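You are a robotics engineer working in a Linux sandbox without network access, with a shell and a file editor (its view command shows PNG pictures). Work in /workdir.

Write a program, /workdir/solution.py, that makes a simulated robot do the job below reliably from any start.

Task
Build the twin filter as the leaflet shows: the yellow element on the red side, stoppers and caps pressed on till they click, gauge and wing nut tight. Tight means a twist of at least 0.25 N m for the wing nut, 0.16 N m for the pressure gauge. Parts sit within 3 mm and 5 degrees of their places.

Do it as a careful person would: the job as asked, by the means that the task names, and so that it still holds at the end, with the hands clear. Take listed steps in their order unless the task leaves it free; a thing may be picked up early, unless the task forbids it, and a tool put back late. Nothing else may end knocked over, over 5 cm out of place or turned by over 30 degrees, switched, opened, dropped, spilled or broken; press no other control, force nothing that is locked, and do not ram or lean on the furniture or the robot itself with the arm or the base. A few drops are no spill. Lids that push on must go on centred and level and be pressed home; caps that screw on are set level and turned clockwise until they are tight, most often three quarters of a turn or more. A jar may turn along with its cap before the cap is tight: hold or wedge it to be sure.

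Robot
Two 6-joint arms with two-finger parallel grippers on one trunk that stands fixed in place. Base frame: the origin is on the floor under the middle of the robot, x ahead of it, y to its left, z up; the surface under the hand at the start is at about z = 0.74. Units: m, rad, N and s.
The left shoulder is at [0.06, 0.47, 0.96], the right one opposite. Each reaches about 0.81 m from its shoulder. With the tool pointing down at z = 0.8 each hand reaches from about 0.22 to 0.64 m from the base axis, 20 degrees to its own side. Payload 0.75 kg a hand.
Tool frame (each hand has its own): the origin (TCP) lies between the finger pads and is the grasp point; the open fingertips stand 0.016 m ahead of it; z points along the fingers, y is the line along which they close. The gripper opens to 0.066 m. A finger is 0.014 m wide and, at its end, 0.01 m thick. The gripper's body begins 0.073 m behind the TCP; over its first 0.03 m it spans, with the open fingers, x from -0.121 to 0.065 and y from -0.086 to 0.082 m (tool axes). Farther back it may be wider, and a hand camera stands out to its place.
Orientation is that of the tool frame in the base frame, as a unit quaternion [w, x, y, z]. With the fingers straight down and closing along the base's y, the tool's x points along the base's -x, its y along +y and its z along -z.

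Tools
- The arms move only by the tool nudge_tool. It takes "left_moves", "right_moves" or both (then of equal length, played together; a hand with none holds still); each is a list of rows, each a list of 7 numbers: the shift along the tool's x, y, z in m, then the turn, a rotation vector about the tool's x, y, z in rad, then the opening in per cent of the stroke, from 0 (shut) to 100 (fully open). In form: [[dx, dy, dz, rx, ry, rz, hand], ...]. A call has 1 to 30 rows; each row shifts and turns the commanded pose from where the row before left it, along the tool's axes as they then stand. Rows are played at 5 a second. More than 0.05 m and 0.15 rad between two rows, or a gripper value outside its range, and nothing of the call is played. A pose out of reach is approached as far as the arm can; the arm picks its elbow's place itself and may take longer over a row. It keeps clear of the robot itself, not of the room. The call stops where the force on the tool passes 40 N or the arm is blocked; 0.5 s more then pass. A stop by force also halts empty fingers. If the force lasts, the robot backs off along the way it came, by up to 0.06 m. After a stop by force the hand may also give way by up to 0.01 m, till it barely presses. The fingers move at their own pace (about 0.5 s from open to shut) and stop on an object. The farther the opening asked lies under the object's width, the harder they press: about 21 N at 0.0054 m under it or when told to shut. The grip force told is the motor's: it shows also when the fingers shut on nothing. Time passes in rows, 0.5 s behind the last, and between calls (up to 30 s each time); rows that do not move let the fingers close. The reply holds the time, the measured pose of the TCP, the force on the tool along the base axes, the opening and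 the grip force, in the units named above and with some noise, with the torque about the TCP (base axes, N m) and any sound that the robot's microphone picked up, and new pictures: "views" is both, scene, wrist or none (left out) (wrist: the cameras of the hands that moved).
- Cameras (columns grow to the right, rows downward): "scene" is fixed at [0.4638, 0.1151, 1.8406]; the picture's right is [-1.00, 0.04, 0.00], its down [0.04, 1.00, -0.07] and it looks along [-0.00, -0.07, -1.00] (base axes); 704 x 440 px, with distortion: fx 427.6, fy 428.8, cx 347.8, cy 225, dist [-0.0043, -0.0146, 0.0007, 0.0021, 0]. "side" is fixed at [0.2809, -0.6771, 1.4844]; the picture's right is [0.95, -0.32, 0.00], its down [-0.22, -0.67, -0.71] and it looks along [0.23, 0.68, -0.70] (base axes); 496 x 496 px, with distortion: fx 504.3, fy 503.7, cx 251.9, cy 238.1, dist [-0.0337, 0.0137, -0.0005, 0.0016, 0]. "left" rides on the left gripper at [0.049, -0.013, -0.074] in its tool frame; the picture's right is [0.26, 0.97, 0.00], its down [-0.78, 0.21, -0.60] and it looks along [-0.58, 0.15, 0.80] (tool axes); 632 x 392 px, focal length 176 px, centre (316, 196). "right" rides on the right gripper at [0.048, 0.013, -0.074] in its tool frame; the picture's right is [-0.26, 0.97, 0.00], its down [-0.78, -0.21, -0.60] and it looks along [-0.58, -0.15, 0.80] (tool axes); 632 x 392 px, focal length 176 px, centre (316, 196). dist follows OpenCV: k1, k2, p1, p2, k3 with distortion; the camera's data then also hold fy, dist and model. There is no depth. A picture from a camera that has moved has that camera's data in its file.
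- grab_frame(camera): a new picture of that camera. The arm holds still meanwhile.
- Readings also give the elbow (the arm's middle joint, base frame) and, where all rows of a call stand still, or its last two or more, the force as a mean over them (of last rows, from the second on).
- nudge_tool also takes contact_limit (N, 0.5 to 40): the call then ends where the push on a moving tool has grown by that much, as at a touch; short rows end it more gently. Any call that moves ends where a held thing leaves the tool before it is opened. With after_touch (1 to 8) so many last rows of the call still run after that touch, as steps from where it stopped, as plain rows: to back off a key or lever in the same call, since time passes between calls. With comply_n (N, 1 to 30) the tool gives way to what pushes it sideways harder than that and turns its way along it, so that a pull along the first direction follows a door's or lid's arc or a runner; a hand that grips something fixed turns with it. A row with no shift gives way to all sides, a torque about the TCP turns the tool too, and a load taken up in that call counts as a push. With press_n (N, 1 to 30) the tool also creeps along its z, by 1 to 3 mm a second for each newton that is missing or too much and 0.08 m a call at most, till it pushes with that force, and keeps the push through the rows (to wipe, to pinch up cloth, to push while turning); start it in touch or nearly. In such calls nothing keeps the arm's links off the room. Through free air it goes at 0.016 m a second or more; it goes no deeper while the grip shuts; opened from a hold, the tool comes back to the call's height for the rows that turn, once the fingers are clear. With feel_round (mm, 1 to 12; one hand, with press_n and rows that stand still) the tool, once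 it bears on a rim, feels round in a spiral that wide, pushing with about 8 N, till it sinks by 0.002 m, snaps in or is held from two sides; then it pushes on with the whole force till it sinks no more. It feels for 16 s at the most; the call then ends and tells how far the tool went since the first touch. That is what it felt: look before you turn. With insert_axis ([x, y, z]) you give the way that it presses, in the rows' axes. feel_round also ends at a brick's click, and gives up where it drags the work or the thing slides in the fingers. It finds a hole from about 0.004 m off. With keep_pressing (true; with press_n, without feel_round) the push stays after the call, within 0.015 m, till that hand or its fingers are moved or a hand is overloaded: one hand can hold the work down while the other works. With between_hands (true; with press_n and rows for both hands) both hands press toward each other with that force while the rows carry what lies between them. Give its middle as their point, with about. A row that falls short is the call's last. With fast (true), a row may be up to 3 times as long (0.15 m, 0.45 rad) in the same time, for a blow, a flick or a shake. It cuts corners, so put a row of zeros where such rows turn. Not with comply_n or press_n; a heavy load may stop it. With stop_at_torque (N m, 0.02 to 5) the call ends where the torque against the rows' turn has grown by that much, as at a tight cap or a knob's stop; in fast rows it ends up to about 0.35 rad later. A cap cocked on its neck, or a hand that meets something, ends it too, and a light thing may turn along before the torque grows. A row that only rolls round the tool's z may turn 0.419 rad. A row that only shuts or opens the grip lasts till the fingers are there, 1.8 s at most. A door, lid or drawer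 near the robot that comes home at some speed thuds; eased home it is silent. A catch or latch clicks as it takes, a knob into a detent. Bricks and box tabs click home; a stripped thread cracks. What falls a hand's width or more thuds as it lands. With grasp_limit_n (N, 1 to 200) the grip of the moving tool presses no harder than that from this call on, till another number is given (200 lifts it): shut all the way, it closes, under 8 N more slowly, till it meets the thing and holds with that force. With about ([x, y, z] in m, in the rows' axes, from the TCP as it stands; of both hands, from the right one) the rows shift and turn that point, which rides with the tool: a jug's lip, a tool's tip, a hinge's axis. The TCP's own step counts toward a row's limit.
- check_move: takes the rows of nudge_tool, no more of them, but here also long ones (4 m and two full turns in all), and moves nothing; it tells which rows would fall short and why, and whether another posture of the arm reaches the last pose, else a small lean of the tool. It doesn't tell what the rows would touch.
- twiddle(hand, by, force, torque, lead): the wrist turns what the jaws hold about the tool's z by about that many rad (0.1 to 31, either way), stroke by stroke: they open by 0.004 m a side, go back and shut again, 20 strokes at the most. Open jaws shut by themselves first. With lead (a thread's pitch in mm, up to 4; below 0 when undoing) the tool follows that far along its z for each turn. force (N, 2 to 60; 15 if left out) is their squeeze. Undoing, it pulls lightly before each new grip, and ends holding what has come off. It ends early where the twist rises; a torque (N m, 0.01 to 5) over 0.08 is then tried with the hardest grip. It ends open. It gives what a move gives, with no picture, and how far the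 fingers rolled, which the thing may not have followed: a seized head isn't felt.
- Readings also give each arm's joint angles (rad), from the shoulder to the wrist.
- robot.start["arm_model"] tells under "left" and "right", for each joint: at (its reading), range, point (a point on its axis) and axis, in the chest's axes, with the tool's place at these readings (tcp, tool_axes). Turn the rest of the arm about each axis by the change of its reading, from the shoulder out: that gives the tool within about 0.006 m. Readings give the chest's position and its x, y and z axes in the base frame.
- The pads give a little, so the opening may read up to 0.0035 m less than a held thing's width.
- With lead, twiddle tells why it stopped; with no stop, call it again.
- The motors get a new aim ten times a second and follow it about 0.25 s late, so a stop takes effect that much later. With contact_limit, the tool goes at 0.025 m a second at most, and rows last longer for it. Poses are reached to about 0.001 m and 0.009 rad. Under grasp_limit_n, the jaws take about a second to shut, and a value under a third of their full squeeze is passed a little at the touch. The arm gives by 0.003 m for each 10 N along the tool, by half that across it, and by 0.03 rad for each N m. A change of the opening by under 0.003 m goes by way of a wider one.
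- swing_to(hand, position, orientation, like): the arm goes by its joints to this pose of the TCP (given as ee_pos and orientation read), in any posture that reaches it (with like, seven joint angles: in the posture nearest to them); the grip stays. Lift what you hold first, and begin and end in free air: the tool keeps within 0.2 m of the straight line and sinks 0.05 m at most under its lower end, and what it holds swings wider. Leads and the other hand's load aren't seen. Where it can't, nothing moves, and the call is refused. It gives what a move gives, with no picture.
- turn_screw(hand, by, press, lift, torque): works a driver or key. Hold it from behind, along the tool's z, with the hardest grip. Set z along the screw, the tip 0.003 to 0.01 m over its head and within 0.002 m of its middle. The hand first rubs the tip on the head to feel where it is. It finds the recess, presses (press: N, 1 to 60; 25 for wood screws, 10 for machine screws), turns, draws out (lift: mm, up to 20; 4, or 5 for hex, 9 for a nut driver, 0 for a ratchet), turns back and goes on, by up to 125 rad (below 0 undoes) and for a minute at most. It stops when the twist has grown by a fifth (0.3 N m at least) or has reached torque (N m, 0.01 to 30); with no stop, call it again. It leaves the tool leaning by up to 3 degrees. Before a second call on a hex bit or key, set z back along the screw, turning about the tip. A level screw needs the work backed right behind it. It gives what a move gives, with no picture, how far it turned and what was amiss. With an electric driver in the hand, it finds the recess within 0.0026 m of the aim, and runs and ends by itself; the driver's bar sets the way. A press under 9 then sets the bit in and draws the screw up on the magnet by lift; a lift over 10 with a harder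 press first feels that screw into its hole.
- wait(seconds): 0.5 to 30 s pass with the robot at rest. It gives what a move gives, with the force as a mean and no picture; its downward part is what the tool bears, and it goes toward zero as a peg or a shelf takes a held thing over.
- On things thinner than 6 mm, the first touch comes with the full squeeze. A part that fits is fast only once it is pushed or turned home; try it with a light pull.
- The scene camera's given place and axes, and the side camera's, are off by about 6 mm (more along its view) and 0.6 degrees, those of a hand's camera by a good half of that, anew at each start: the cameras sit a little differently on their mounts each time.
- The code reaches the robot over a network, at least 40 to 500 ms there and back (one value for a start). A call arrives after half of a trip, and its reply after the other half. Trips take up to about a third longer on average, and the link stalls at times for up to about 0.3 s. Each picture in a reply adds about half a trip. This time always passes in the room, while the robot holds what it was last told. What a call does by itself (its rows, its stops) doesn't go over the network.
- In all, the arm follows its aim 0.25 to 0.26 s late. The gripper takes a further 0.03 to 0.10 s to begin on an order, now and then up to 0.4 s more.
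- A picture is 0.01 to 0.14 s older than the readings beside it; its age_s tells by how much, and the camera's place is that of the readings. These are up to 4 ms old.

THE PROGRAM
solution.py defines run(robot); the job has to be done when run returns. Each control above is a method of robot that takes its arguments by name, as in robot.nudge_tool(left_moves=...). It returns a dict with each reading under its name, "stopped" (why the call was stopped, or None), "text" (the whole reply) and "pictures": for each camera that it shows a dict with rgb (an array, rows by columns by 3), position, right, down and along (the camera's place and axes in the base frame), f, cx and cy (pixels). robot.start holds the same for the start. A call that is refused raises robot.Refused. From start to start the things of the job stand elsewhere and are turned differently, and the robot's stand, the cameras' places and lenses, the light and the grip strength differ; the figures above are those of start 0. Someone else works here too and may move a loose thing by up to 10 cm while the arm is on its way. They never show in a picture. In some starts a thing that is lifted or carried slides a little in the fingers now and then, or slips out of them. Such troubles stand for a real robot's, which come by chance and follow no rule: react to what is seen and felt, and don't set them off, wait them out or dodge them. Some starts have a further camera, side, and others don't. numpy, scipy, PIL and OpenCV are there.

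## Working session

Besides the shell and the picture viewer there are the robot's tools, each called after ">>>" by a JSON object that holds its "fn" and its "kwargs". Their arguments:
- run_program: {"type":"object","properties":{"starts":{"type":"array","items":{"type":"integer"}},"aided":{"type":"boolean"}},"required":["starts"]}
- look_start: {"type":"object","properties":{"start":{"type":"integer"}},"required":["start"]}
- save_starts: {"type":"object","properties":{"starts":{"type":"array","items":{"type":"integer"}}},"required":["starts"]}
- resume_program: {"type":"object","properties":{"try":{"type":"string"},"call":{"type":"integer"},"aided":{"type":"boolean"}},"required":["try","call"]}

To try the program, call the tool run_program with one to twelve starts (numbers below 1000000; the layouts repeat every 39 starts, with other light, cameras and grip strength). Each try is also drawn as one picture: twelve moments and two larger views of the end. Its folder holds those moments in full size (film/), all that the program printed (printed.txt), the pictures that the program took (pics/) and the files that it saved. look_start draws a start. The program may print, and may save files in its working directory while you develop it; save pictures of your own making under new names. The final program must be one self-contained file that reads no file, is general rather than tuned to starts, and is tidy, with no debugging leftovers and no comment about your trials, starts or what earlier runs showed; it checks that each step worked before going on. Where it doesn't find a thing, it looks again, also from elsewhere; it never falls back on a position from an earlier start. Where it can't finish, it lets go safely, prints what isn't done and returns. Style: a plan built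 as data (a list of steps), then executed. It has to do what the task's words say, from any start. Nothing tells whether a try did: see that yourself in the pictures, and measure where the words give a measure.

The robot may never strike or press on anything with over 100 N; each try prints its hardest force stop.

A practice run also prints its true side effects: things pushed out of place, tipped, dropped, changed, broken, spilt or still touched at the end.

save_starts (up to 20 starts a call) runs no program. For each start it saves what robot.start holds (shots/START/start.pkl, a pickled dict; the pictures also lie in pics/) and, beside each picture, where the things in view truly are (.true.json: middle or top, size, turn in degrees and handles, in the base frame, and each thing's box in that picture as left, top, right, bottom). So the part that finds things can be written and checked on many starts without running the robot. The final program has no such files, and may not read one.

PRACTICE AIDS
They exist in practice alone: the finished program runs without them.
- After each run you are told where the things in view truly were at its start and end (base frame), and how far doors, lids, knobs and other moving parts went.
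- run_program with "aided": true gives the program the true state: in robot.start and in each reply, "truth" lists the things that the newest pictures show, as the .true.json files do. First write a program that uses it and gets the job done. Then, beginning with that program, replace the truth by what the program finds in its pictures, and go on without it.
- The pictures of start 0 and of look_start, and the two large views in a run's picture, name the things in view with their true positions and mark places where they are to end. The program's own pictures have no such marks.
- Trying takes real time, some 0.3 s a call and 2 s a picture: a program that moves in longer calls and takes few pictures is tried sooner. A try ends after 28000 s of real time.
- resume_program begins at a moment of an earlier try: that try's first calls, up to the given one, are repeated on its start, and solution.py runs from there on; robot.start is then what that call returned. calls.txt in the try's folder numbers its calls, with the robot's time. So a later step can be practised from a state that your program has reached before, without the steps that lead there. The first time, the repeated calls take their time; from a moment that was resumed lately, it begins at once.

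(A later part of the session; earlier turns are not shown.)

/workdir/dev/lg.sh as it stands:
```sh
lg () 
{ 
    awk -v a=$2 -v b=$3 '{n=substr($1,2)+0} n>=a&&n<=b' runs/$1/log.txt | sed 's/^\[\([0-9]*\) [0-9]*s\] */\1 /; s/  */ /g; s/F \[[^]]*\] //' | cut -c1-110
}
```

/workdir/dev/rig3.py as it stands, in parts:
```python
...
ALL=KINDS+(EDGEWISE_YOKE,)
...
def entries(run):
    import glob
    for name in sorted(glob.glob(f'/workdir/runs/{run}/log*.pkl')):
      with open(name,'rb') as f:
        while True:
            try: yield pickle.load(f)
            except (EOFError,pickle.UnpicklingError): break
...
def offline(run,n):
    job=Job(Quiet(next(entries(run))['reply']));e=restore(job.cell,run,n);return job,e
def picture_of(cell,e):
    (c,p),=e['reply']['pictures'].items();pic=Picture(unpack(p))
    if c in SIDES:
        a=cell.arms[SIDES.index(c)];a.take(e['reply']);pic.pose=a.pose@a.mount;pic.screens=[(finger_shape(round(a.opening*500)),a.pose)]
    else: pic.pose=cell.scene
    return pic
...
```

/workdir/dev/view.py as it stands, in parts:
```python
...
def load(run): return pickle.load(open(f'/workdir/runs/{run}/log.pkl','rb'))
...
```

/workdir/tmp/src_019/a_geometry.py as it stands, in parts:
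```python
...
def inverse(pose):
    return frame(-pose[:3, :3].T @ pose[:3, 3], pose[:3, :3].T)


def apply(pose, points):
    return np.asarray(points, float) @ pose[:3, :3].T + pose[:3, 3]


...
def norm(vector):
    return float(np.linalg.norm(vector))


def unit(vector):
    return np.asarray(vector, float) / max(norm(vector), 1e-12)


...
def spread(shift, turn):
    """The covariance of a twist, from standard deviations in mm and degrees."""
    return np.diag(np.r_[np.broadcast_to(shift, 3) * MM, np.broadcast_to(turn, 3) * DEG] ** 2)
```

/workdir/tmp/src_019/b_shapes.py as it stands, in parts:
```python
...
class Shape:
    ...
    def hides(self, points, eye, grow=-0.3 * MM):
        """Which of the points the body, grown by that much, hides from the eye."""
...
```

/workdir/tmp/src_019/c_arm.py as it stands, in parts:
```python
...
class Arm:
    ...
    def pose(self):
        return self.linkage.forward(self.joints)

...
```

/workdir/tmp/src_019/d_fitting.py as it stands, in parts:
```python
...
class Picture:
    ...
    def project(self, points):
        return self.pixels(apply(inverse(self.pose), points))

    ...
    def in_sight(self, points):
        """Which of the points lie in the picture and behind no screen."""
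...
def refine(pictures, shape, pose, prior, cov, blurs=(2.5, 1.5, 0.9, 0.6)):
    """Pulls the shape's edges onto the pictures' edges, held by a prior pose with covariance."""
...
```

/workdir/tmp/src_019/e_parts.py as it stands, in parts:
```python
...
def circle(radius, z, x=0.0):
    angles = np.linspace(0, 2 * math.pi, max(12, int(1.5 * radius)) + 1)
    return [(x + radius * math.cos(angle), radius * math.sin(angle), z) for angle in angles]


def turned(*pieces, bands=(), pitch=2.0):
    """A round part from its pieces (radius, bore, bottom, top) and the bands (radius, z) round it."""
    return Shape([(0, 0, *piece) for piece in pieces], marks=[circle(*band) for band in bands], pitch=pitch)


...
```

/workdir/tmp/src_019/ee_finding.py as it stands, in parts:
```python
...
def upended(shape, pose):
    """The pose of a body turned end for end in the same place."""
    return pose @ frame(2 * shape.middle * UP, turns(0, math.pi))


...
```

View /workdir/tmp/c.png

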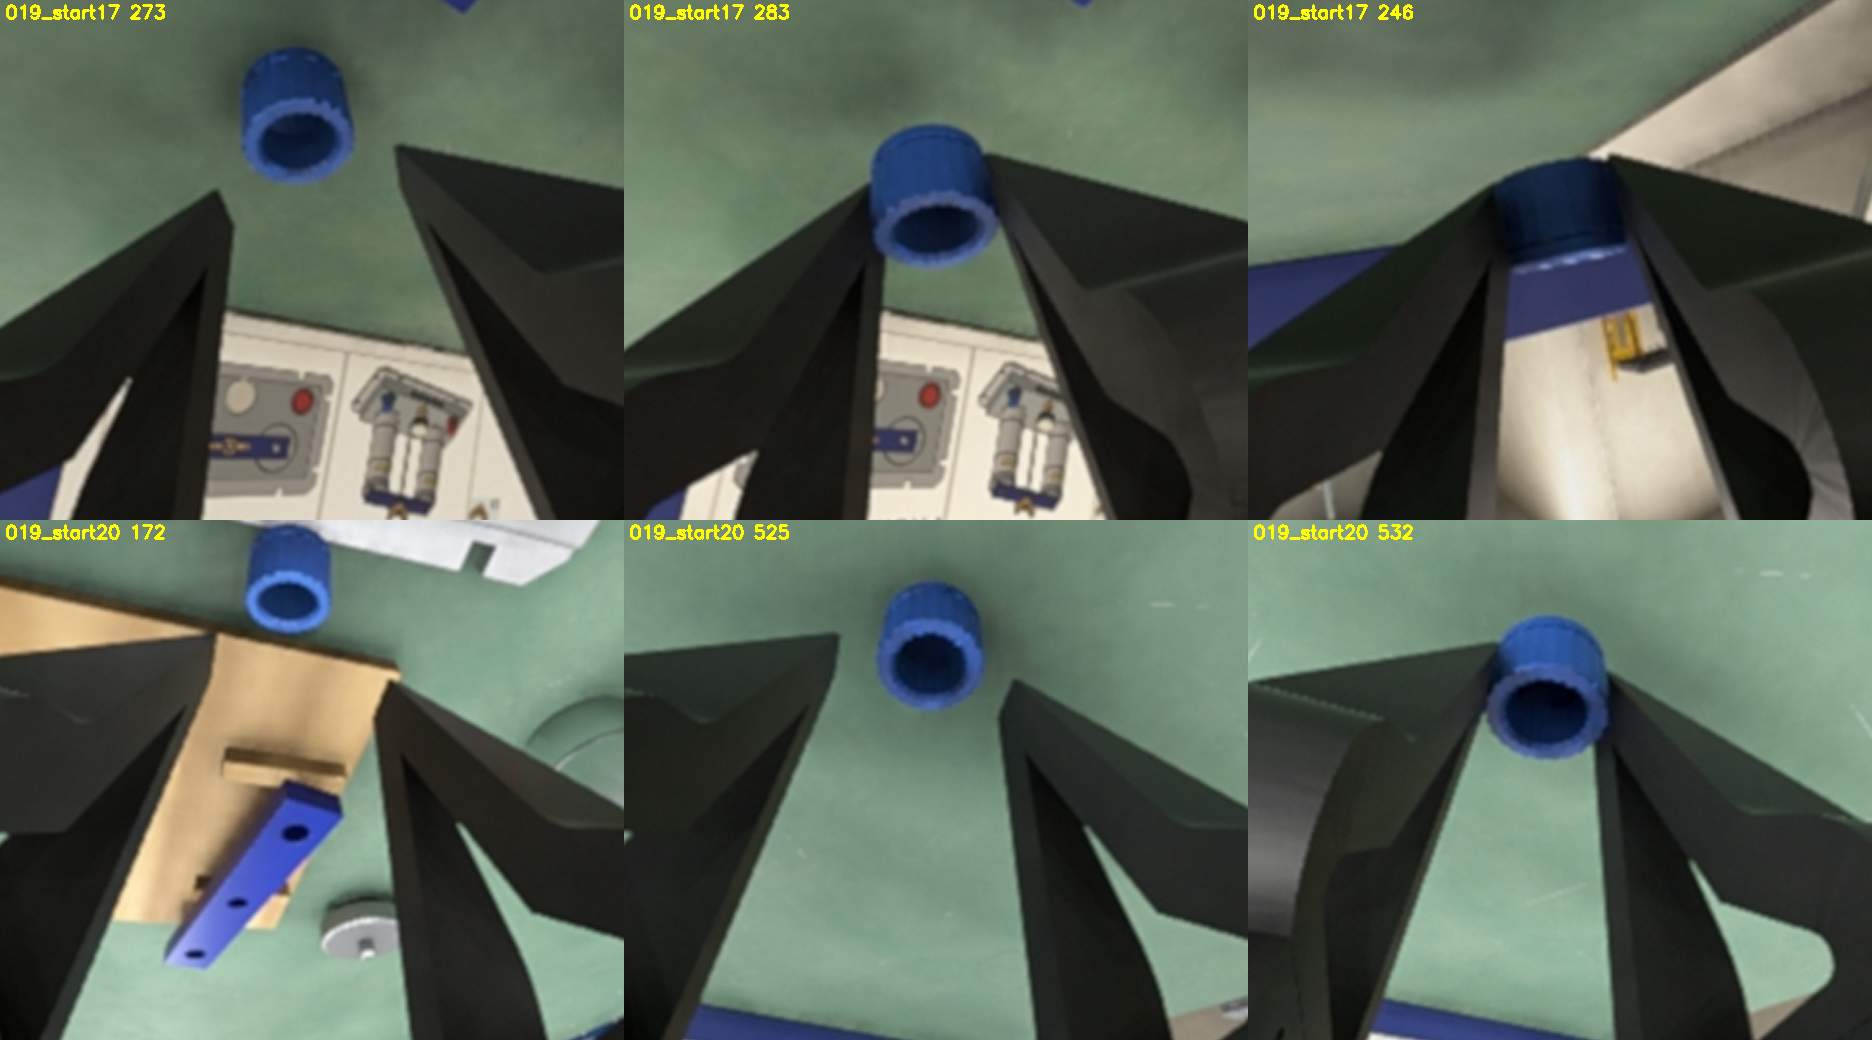

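```bash
cd /workdir/dev; cat > ../tmp/a13.py <<'EOF'
import sys; sys.path[:0]=['/workdir/dev']
from rig3 import *
def tones_at(view,shape,pose,radius,z):
    points = np.array(circle(radius, z)) * MM
    points = apply(pose, points[~shape.hides(points, apply(inverse(pose), view.pose[:3, 3]))])
    column, row = np.round(view.project(points[view.in_sight(points)])).astype(int).T
    return view.tones[row, column, 0]
out=[]
for run in sys.argv[2:]:
    job,_=offline(run,70);cell=job.cell
    for e in entries(run):
        if e['n']<62 or not e['reply'].get('pictures'): continue
        x=e['ctx']
        caps=[(ALL[k],P) for i,(k,P,cov,s,*r) in enumerate(x['parts']) if ALL[k].shape is CAP_SHAPE and s is None and i not in(x['left']['part'],x['right']['part'])]
        if not caps:
            if e['n']>900: break
            continue
        pic=picture_of(cell,e);cam=list(e['reply']['pictures'])[0]
        for kind,P in caps:
            t=[t for t in e['reply'].get('truth') or [] if t['name']==kind.name]
            if not t or 20<t[0]['tilt']<160: continue
            f=refine([pic],CAP_SHAPE,P,P,spread(2,1))
            if f.score<.45 or f.count<50: continue
            P=f.pose if f.pose[2,2]>0 else upended(CAP_SHAPE,f.pose)
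            rim,mid=tones_at(pic,CAP_SHAPE,P,10.1,17.5),tones_at(pic,CAP_SHAPE,P,4.5,17.5)
            if min(len(rim),len(mid))<6: continue
            ray=pic.pose[:3,3]-apply(P,UP*.0175);size=unit(ray)@P[:3,2]*pic.focal[0]*.008/norm(ray)
            rs=[refine([pic],s,upended(s,P),upended(s,P),spread(1,1)).score for s in [turned((11.87,0,.7,17.2),bands=((r,.7),),pitch=1.5) for r in(7.4,7.9,8.4,8.9)]] if t[0]['tilt']>90 and size>7 else 0
            out.append((kind.name[:3],t[0]['tilt']>90,cam=='scene',size,np.median(rim)-np.median(mid),np.median(rim),rs))
pickle.dump(out,open(sys.argv[1],'wb'))
EOF
(python ../tmp/a13.py ../tmp/o0.pkl 019_start{17,15,19,21,22} & python ../tmp/a13.py ../tmp/o1.pkl 019_start{20,23,25,26,28}; wait); python - <<'EOF'
import pickle,numpy as np
O=pickle.load(open('../tmp/o0.pkl','rb'))+pickle.load(open('../tmp/o1.pkl','rb'))
for k in('red','blu'):
  for up in(False,True):
    for lo,hi in((0,1.5),(1.5,2.5),(2.5,4),(4,7),(7,99)):
        v=[o[4] for o in O if o[0]==k and o[1]==up and lo<=o[3]<hi]
        if v: print(k,'open' if up else 'closed',lo,hi,len(v),np.percentile(v,[0,10,50,90,100]).round(0))
print(np.round([o[6] for o in O if o[6]],2))
EOF
```

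```text
red closed 0 1.5 4 [-3. -3. -1.  1.  1.]
red closed 1.5 2.5 13 [-5. -4. -1. -0.  2.]
red closed 2.5 4 42 [-10.  -9.  -4.   0.   3.]
red closed 4 7 8 [-7. -5. -1.  0.  2.]
red closed 7 99 29 [-8. -2. -1.  2.  5.]
blu closed 0 1.5 24 [-12. -10.  -6.  -3.   0.]
blu closed 1.5 2.5 35 [-12. -10.  -4.   3.  13.]
blu closed 2.5 4 92 [-20. -14.  -7.  -3.  -0.]
blu closed 4 7 22 [-13.  -9.  -5.  -1.   1.]
blu closed 7 99 28 [-9. -4. -1.  1.  2.]
blu open 2.5 4 5 [29. 33. 46. 51. 53.]
blu open 7 99 13 [63. 65. 72. 77. 80.]
[[0.76 0.78 0.79 0.76]
 [0.72 0.74 0.75 0.73]
 [0.76 0.79 0.8  0.77]
 [0.71 0.74 0.75 0.72]
 [0.77 0.8  0.81 0.78]
 [0.71 0.76 0.77 0.74]
 [0.77 0.8  0.81 0.79]
 [0.7  0.72 0.74 0.73]
 [0.67 0.7  0.73 0.71]
 [0.75 0.78 0.8  0.77]
 [0.67 0.7  0.72 0.7 ]
 [0.76 0.8  0.8  0.76]
 [0.72 0.75 0.76 0.73]]
```

```bash
cd /workdir; source dev/lg.sh; lg 019_start25 248 330 | grep -v -E "^[0-9]* base" | head -90; echo ...; lg 019_start25 505 625 | grep -v -E "^[0-9]* base" | head -70
```

```text
248 found seal ring 0.91 [ 553. -130. 763.] tilt 48 true-est [ 2. 1. -1.] tilt 49
248 STOCK missing []
248 MOVE lay a seal ring on the blue side | right seal ring cost 2.1 cpu 108
248 grasp 0 lean -30 az 1 cost 2.1 raised 0.0
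250 sight 0.69 233 sur 1 False [ 0.2 0.6 -0.7 -0. -0. -0.2]
250 grasp 0 lean -30 az 1 cost 2.1 raised 0.0
252 sight 0.70 245 sur 0 False [ 0.1 -0.2 -0.4 0.2 -0.8 0.7]
252 grasp 0 lean -30 az 1 cost 2.1 raised 0.0
256 at grasp 1.5 [ 0.2 -0.2 -2.6 0.1 -0.1 0.1] 
258 gripped 52.0 force 32.7
260 held 0.65 204 False [-0.2 0.1 -1.3 -0. -0.4 -0. ] op 52.0
263 held 0.68 204 False [-0.5 0.1 -1. 0.2 -0.1 0.1] op 52.0
263 hover [-0. -0.6 51. ] tilt 0.6 op 52.0 true [ 0.3 0.2 51.7] tilt 2
265 held 0.67 204 False [-0.5 0.1 -1. 0.2 -0.1 0.1] op 52.0
265 hover [ 0.5 -0.8 42.7] tilt 0.2 op 52.0 true [ 0.3 -0.8 43.7] tilt 3
267 held 0.68 204 False [-0.5 0.1 -1. 0.2 -0.1 0.1] op 52.0
267 hover [-0.2 -0.2 42.2] tilt 0.1 op 52.0 true [ 0.3 0.2 42.7] tilt 3
268 to 39 [-1. 1.2 41.1] tilt 0.5 op 52.0 
269 to 36 [ 0.3 -1.5 34.9] tilt 0.2 op 52.0 
270 to 33 [-0.1 0.1 32.7] tilt 0.1 op 52.0 
271 to 30 [-2. 2. 33.1] tilt 1.0 op 52.0 
272 to 27 [-1.1 0.4 28.3] tilt 0.4 op 52.0 
273 to 24 [-1.7 0.2 26. ] tilt 0.5 op 52.0 
274 to 22 [-1. 0.2 24.6] tilt 0.4 op 52.0 
275 held 0.67 204 False [-0.4 0. -1.2 0.1 -0.1 0.1] op 52.0
275 hover [-0.8 -1.1 24.6] tilt 0.3 op 52.0 true [-0.7 -0.8 24.7] tilt 3
277 held 0.67 204 False [-0.3 -0. -1.2 0.1 -0.2 0. ] op 52.0
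277 hover [ 0.9 -0.2 19.8] tilt 0.1 op 52.0 true [ 1.3 0.2 19.7] tilt 3
279 held 0.68 204 False [-0.3 -0. -1.2 0. -0.2 0. ] op 52.0
279 hover [ 0.7 0.2 20. ] tilt 0.1 op 52.0 true [ 0.3 1.2 19.7] tilt 3
281 held 0.69 204 False [-0.3 -0. -1.2 -0. -0.2 -0. ] op 52.0
281 hover [ 0.8 0.5 19.6] tilt 0.1 op 52.0 true [ 0.3 1.2 19.7] tilt 3
283 held 0.68 204 False [-0.3 -0. -1.2 0. -0.2 0. ] op 52.0
283 hover [ 0.3 -0.2 19.4] tilt 0.0 op 52.0 true [ 0.3 0.2 18.7] tilt 3
284 to 16 [-1.4 1.6 17.5] tilt 0.4 op 52.0 
285 to 13 [ 0.5 -0.4 11.1] tilt 0.2 op 52.0 
286 to 10 [-0.1 -0.7 10. ] tilt 0.1 op 52.0 
287 to 7 [-0.1 0.9 7.4] tilt 0.0 op 52.0 
288 to 4 [-0.2 0.9 6.8] tilt 0.4 op 52.0 
289 to 1 [-0.2 0.4 6. ] tilt 0.5 op 52.0 
290 held 0.56 204 False [-0.4 -0. -1.2 -0.2 -0.4 -0.1] op 52.0
290 seen [-0.3 0.6 6.4] tilt 0.5 op 52.0 
290 STUCK
293 held 0.69 204 False [-0.4 -0. -1.2 0. -0.2 0. ] op 52.0
293 hover [-0.6 0.5 22.7] tilt 0.5 op 52.0 true [-0.7 1.2 22.7] tilt 3
295 held 0.68 204 False [-0.4 -0. -1.2 0. -0.2 0. ] op 52.0
295 hover [-0.8 -0.2 21.1] tilt 0.4 op 52.0 true [-0.7 0.2 20.7] tilt 3
297 held 0.67 205 False [-0.4 0. -1.2 0.1 -0.1 0. ] op 52.0
297 hover [-0.5 -0.4 19.7] tilt 0.2 op 52.0 true [-0.7 0.2 19.7] tilt 3
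298 to 16 [ 0.9 -0.2 14.4] tilt 0.1 op 52.0 
299 to 13 [-0.4 0.7 11.5] tilt 0.2 op 52.0 
300 to 10 [ 0. -0.6 7.8] tilt 0.2 op 52.0 
301 to 7 [0.2 0.5 6.5] tilt 0.2 op 52.0 
302 to 4 [-0.2 1.6 6.9] tilt 0.6 op 52.0 
303 to 1 [-0.5 1.1 6.5] tilt 0.5 op 52.0 
304 held 0.56 204 False [-0.5 0. -1. -0.1 -0.4 -0.1] op 52.0
304 seen [-0.6 1.3 6.2] tilt 0.4 op 52.0 
304 STUCK
308 held 0.66 204 False [-0.4 -0.2 -1.1 -0. -0.3 0. ] op 52.0
308 hover [ 1. -2.3 18.3] tilt 0.5 op 52.0 true [ 1.3 -1.8 18.7] tilt 3
310 held 0.65 204 False [-0.3 0. -1.2 0.1 -0.1 0.1] op 52.0
310 hover [-0.2 -0.9 20.8] tilt 0.2 op 52.0 true [ 0.3 -0.8 20.7] tilt 3
312 held 0.67 204 False [-0.4 0. -1.1 -0.1 -0.1 -0.1] op 52.0
312 hover [-2.2 1.6 19.4] tilt 0.6 op 52.0 true [-1.6 2.2 19.7] tilt 3
314 held 0.63 205 False [-0.3 -0. -1.2 0.1 -0.2 0.1] op 52.0
314 hover [ 0. -0.8 20.8] tilt 0.6 op 52.0 true [ 0.3 -0.8 20.7] tilt 3
316 held 0.68 204 False [-0.3 -0. -1.2 0. -0.2 0. ] op 52.0
316 hover [-0.1 -0. 19.1] tilt 0.1 op 52.0 true [ 0.3 0.2 18.7] tilt 3
317 to 16 [-1.3 0.9 13.8] tilt 0.2 op 52.0 
318 to 13 [-0.3 0.7 12.1] tilt 0.0 op 52.0 
319 to 10 [0.5 0.3 8.7] tilt 0.4 op 52.0 
320 to 7 [-1. 0.6 7.3] tilt 0.3 op 52.0 
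321 to 4 [-1.5 0.2 7.5] tilt 0.6 op 52.0 
322 held 0.57 204 False [-0.4 -0. -1.2 -0.1 -0.3 -0.1] op 52.0
322 seen [-1.6 0.6 7.4] tilt 0.7 op 52.0 
322 STUCK
325 held 0.65 204 False [-0.4 -0.1 -1.1 0. -0.1 0. ] op 52.0
325 hover [ 1. -3.5 17.3] tilt 0.6 op 52.0 true [ 0.3 -2.8 17.7] tilt 2
327 held 0.68 204 False [-0.3 -0. -1.2 0. -0.2 0. ] op 52.0
327 hover [-2.1 1.4 23.3] tilt 0.1 op 52.0 true [-2.6 2.2 22.7] tilt 3
329 held 0.67 204 False [-0.3 -0. -1.2 0. -0.2 0. ] op 52.0
329 hover [-1.4 0.8 22.3] tilt 0.3 op 52.0 true [-1.7 1.2 21.7] tilt 3
...
505 to 16 [-0.2 0. 15.6] tilt 0.2 op 52.0 
506 to 13 [-0. 0.2 11.6] tilt 0.1 op 52.0 
507 to 10 [0.1 0.4 8.8] tilt 0.0 op 52.0 
508 to 7 [-0.3 -0.4 6.8] tilt 0.3 op 52.0 
509 to 4 [-0. 0.8 6.8] tilt 0.3 op 52.0 
510 to 1 [-1. 0.1 7.1] tilt 0.4 op 52.0 
511 held 0.56 204 False [-0.6 -0.1 -1.1 -0.1 -0.8 -0. ] op 52.0
511 seen [-0.7 0.2 6.9] tilt 0.4 op 52.0 
511 STUCK
513 DRAW OUT
514 TROUBLE the seal ring does not go on
519 to 5 [0.2 0.2 6.1] tilt 0.3 op 52.0 
520 to 2 [-0.9 0.9 6.2] tilt 0.4 op 52.0 
521 to -1 [-1. 1.1 6.2] tilt 0.4 op 52.0 
525 SHORT [ -2.3 -14.6 10.8 -0.2 -0.6 -0.8] True
526 SHORT [ -1.7 -14.3 10.8 -0.5 -0.6 -0.9] True
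527 SHORT [ -1.7 -13.8 10.2 -0.5 -0.5 -0.8] True
528 SHORT [ -1.8 -14. 10.2 -0.5 -0.5 -0.8] True
528 TROUBLE back the right arm does not get where it is sent
532 SHORT [ -0. -13.8 9.7 -0.5 -0.6 -1. ] True
533 SHORT [ 0.1 -13.7 9.7 -0.6 -0.6 -0.9] True
534 SHORT [ -0.3 -13.5 9.7 -0.5 -0.5 -0.9] True
535 SHORT [ -0.3 -13.5 9.7 -0.5 -0.5 -0.9] True
535 TROUBLE back the right arm does not get where it is sent
539 SHORT [ -3.2 -13. 14.5 -1. -1.4 -1.3] True
540 SHORT [ -2.5 -13.3 14. -1.1 -1.5 -1.3] True
541 SHORT [ -2.5 -13.3 14. -1.1 -1.5 -1.3] True
542 SHORT [ -2.8 -13.2 13.4 -1. -1.4 -1.3] True
542 TROUBLE back the right arm does not get where it is sent
546 SHORT [ -0.5 -14.1 10.9 -0.3 -0.7 -1.2] True
547 SHORT [ -0.5 -14.1 10.9 -0.5 -0.6 -1. ] True
548 SHORT [ -0.5 -14.1 10.9 -0.5 -0.6 -1. ] True
549 SHORT [ -0.7 -14. 11.1 -0.6 -0.6 -1. ] True
549 TROUBLE back the right arm does not get where it is sent
550 MOVE lay a seal ring on the blue side | right seal ring cost 1.3 cpu 157
550 grasp 0 lean 10 az 10 cost 1.3 raised 0.0
552 sight 0.69 236 sur 3 False [ 1.1 0.2 1. -0. -0.2 -0. ]
552 grasp 0 lean 10 az 10 cost 1.1 raised 0.0
554 sight 0.71 234 sur 1 False [-1. 0.5 -0.1 -0.1 0.1 -0. ]
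554 grasp 0 lean 10 az 10 cost 1.1 raised 0.0
557 at grasp 0 [-1. 0.2 0.3 0. 0.3 -0. ] 
559 gripped 52.5 force 33.3
561 held 0.65 214 False [-0.6 -0. -0.8 -0.2 -0.4 0. ] op 52.5
563 held 0.61 214 False [-0.7 -0.1 -0.6 0. -0.6 -0. ] op 52.5
563 hover [ 5.8 7. 46.6] tilt 0.7 op 52.5 true [ 6.5 8.1 45.7] tilt 1
565 held 0.60 213 False [-1.7 -0.1 -0.3 0.2 -0.6 -0. ] op 52.1
565 hover [-0.3 0.6 43.2] tilt 0.6 op 52.1 true [ 0.3 1.2 42.7] tilt 1
566 to 39 [-1.2 -0.1 39.6] tilt 0.1 op 52.1 
567 to 36 [-1.1 0.5 37.2] tilt 0.2 op 52.1 
568 to 33 [ 0.1 -0.2 32.1] tilt 0.3 op 52.1 
569 to 30 [-0.1 -0.1 29.5] tilt 0.2 op 52.1 
570 to 27 [ 0.6 0.8 26.7] tilt 0.3 op 52.1 
571 to 24 [ 0.3 1.4 25.2] tilt 0.1 op 52.1 
572 to 22 [ 0.2 0.8 22.5] tilt 0.2 op 52.1 
573 held 0.63 213 False [-1.6 -0. -0.4 0.2 -0.7 -0. ] op 52.1
573 hover [ 0.3 -0.1 21.8] tilt 0.3 op 52.1 true [ 1.3 1.2 21.7] tilt 1
575 held 0.59 213 False [-1.6 -0. -0.3 0.2 -0.7 -0. ] op 52.1
575 hover [ 0.9 -0.4 19. ] tilt 0.6 op 52.1 true [ 1.3 0.2 18.7] tilt 1
577 held 0.64 213 False [-1.6 -0. -0.4 0.2 -0.7 -0. ] op 52.1
577 hover [-0.3 1.4 21.3] tilt 0.1 op 52.1 true [ 0.4 2.2 20.7] tilt 0
579 held 0.63 213 False [-1.6 -0. -0.4 0.1 -0.6 -0. ] op 52.1
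579 hover [-1.3 0.9 22.9] tilt 0.2 op 52.1 true [-0.6 2.2 22.7] tilt 1
581 held 0.64 213 False [-1.6 -0. -0.4 0.2 -0.6 -0. ] op 52.1
581 hover [-1. 1.4 21.9] tilt 0.4 op 52.1 true [-0.6 2.2 21.7] tilt 0
583 held 0.62 213 False [-1.6 -0.1 -0.3 0.2 -0.7 -0. ] op 52.1
583 hover [ 1.2 0.2 19.9] tilt 0.3 op 52.1 true [ 1.3 1.2 19.7] tilt 1
585 held 0.63 213 False [-1.6 -0. -0.4 0.1 -0.6 -0. ] op 52.1
585 hover [-2.2 0.8 21.3] tilt 0.4 op 52.1 true [-1.6 2.2 20.7] tilt 1
586 to 16 [-0.8 1.9 15.6] tilt 0.4 op 52.1 
587 to 13 [-0.5 0.5 12.6] tilt 0.2 op 52.1 
```

```bash
cd /workdir; ls; wc -l src/*.py; cat solution.py | head -30; cat dev/build.py
```

```text
dev
pics
runs
shots
solution.py
src
start0
tmp
   100 src/a_geometry.py
   114 src/b_shapes.py
   278 src/c_arm.py
   259 src/d_fitting.py
   201 src/e_parts.py
   285 src/ee_finding.py
   127 src/f_space.py
    62 src/g_calibration.py
   117 src/h_grasps.py
   305 src/i_cell.py
   418 src/j_handling.py
   198 src/k_planning.py
   184 src/l_job.py
  2648 total
import sys; sys.path[:0]=['/workdir/dev','/workdir/src']
import rig3
def run(robot):
    rig3.harness(int(abs(robot.start['left_ee_pos'][0])*1e4)+int(abs(robot.start['right_ee_pos'][1])*1e4))
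    rig3.main(robot)
"""joins src/*.py into one file; python dev/build.py [target]"""
import glob,re,sys
HEAD='''"""Builds the twin filter with two arms.

PLAN lists the leaflet's steps. The program calibrates both hand cameras on the filter base, finds
the parts by fitting their edges to its pictures and works through the plan. Each part is lined up
under the hand's camera and checked by sight, sound or twist; after any trouble the hands are
cleared, the table is looked over again and the step is planned anew.
"""
'''
text='\n\n'.join(''.join(l for l in open(f) if not l.rstrip().endswith('#dev')).strip('\n')+'\n' for f in sorted(glob.glob('/workdir/src/*.py')))
text=HEAD+text
assert '#dev' not in text and 'robot.say' not in text
compile(text,'solution.py','exec')
open(sys.argv[1] if sys.argv[1:] else '/workdir/solution.py','w').write(text)
print(len(text.splitlines()),'lines, longest',max(map(len,text.splitlines())))
```

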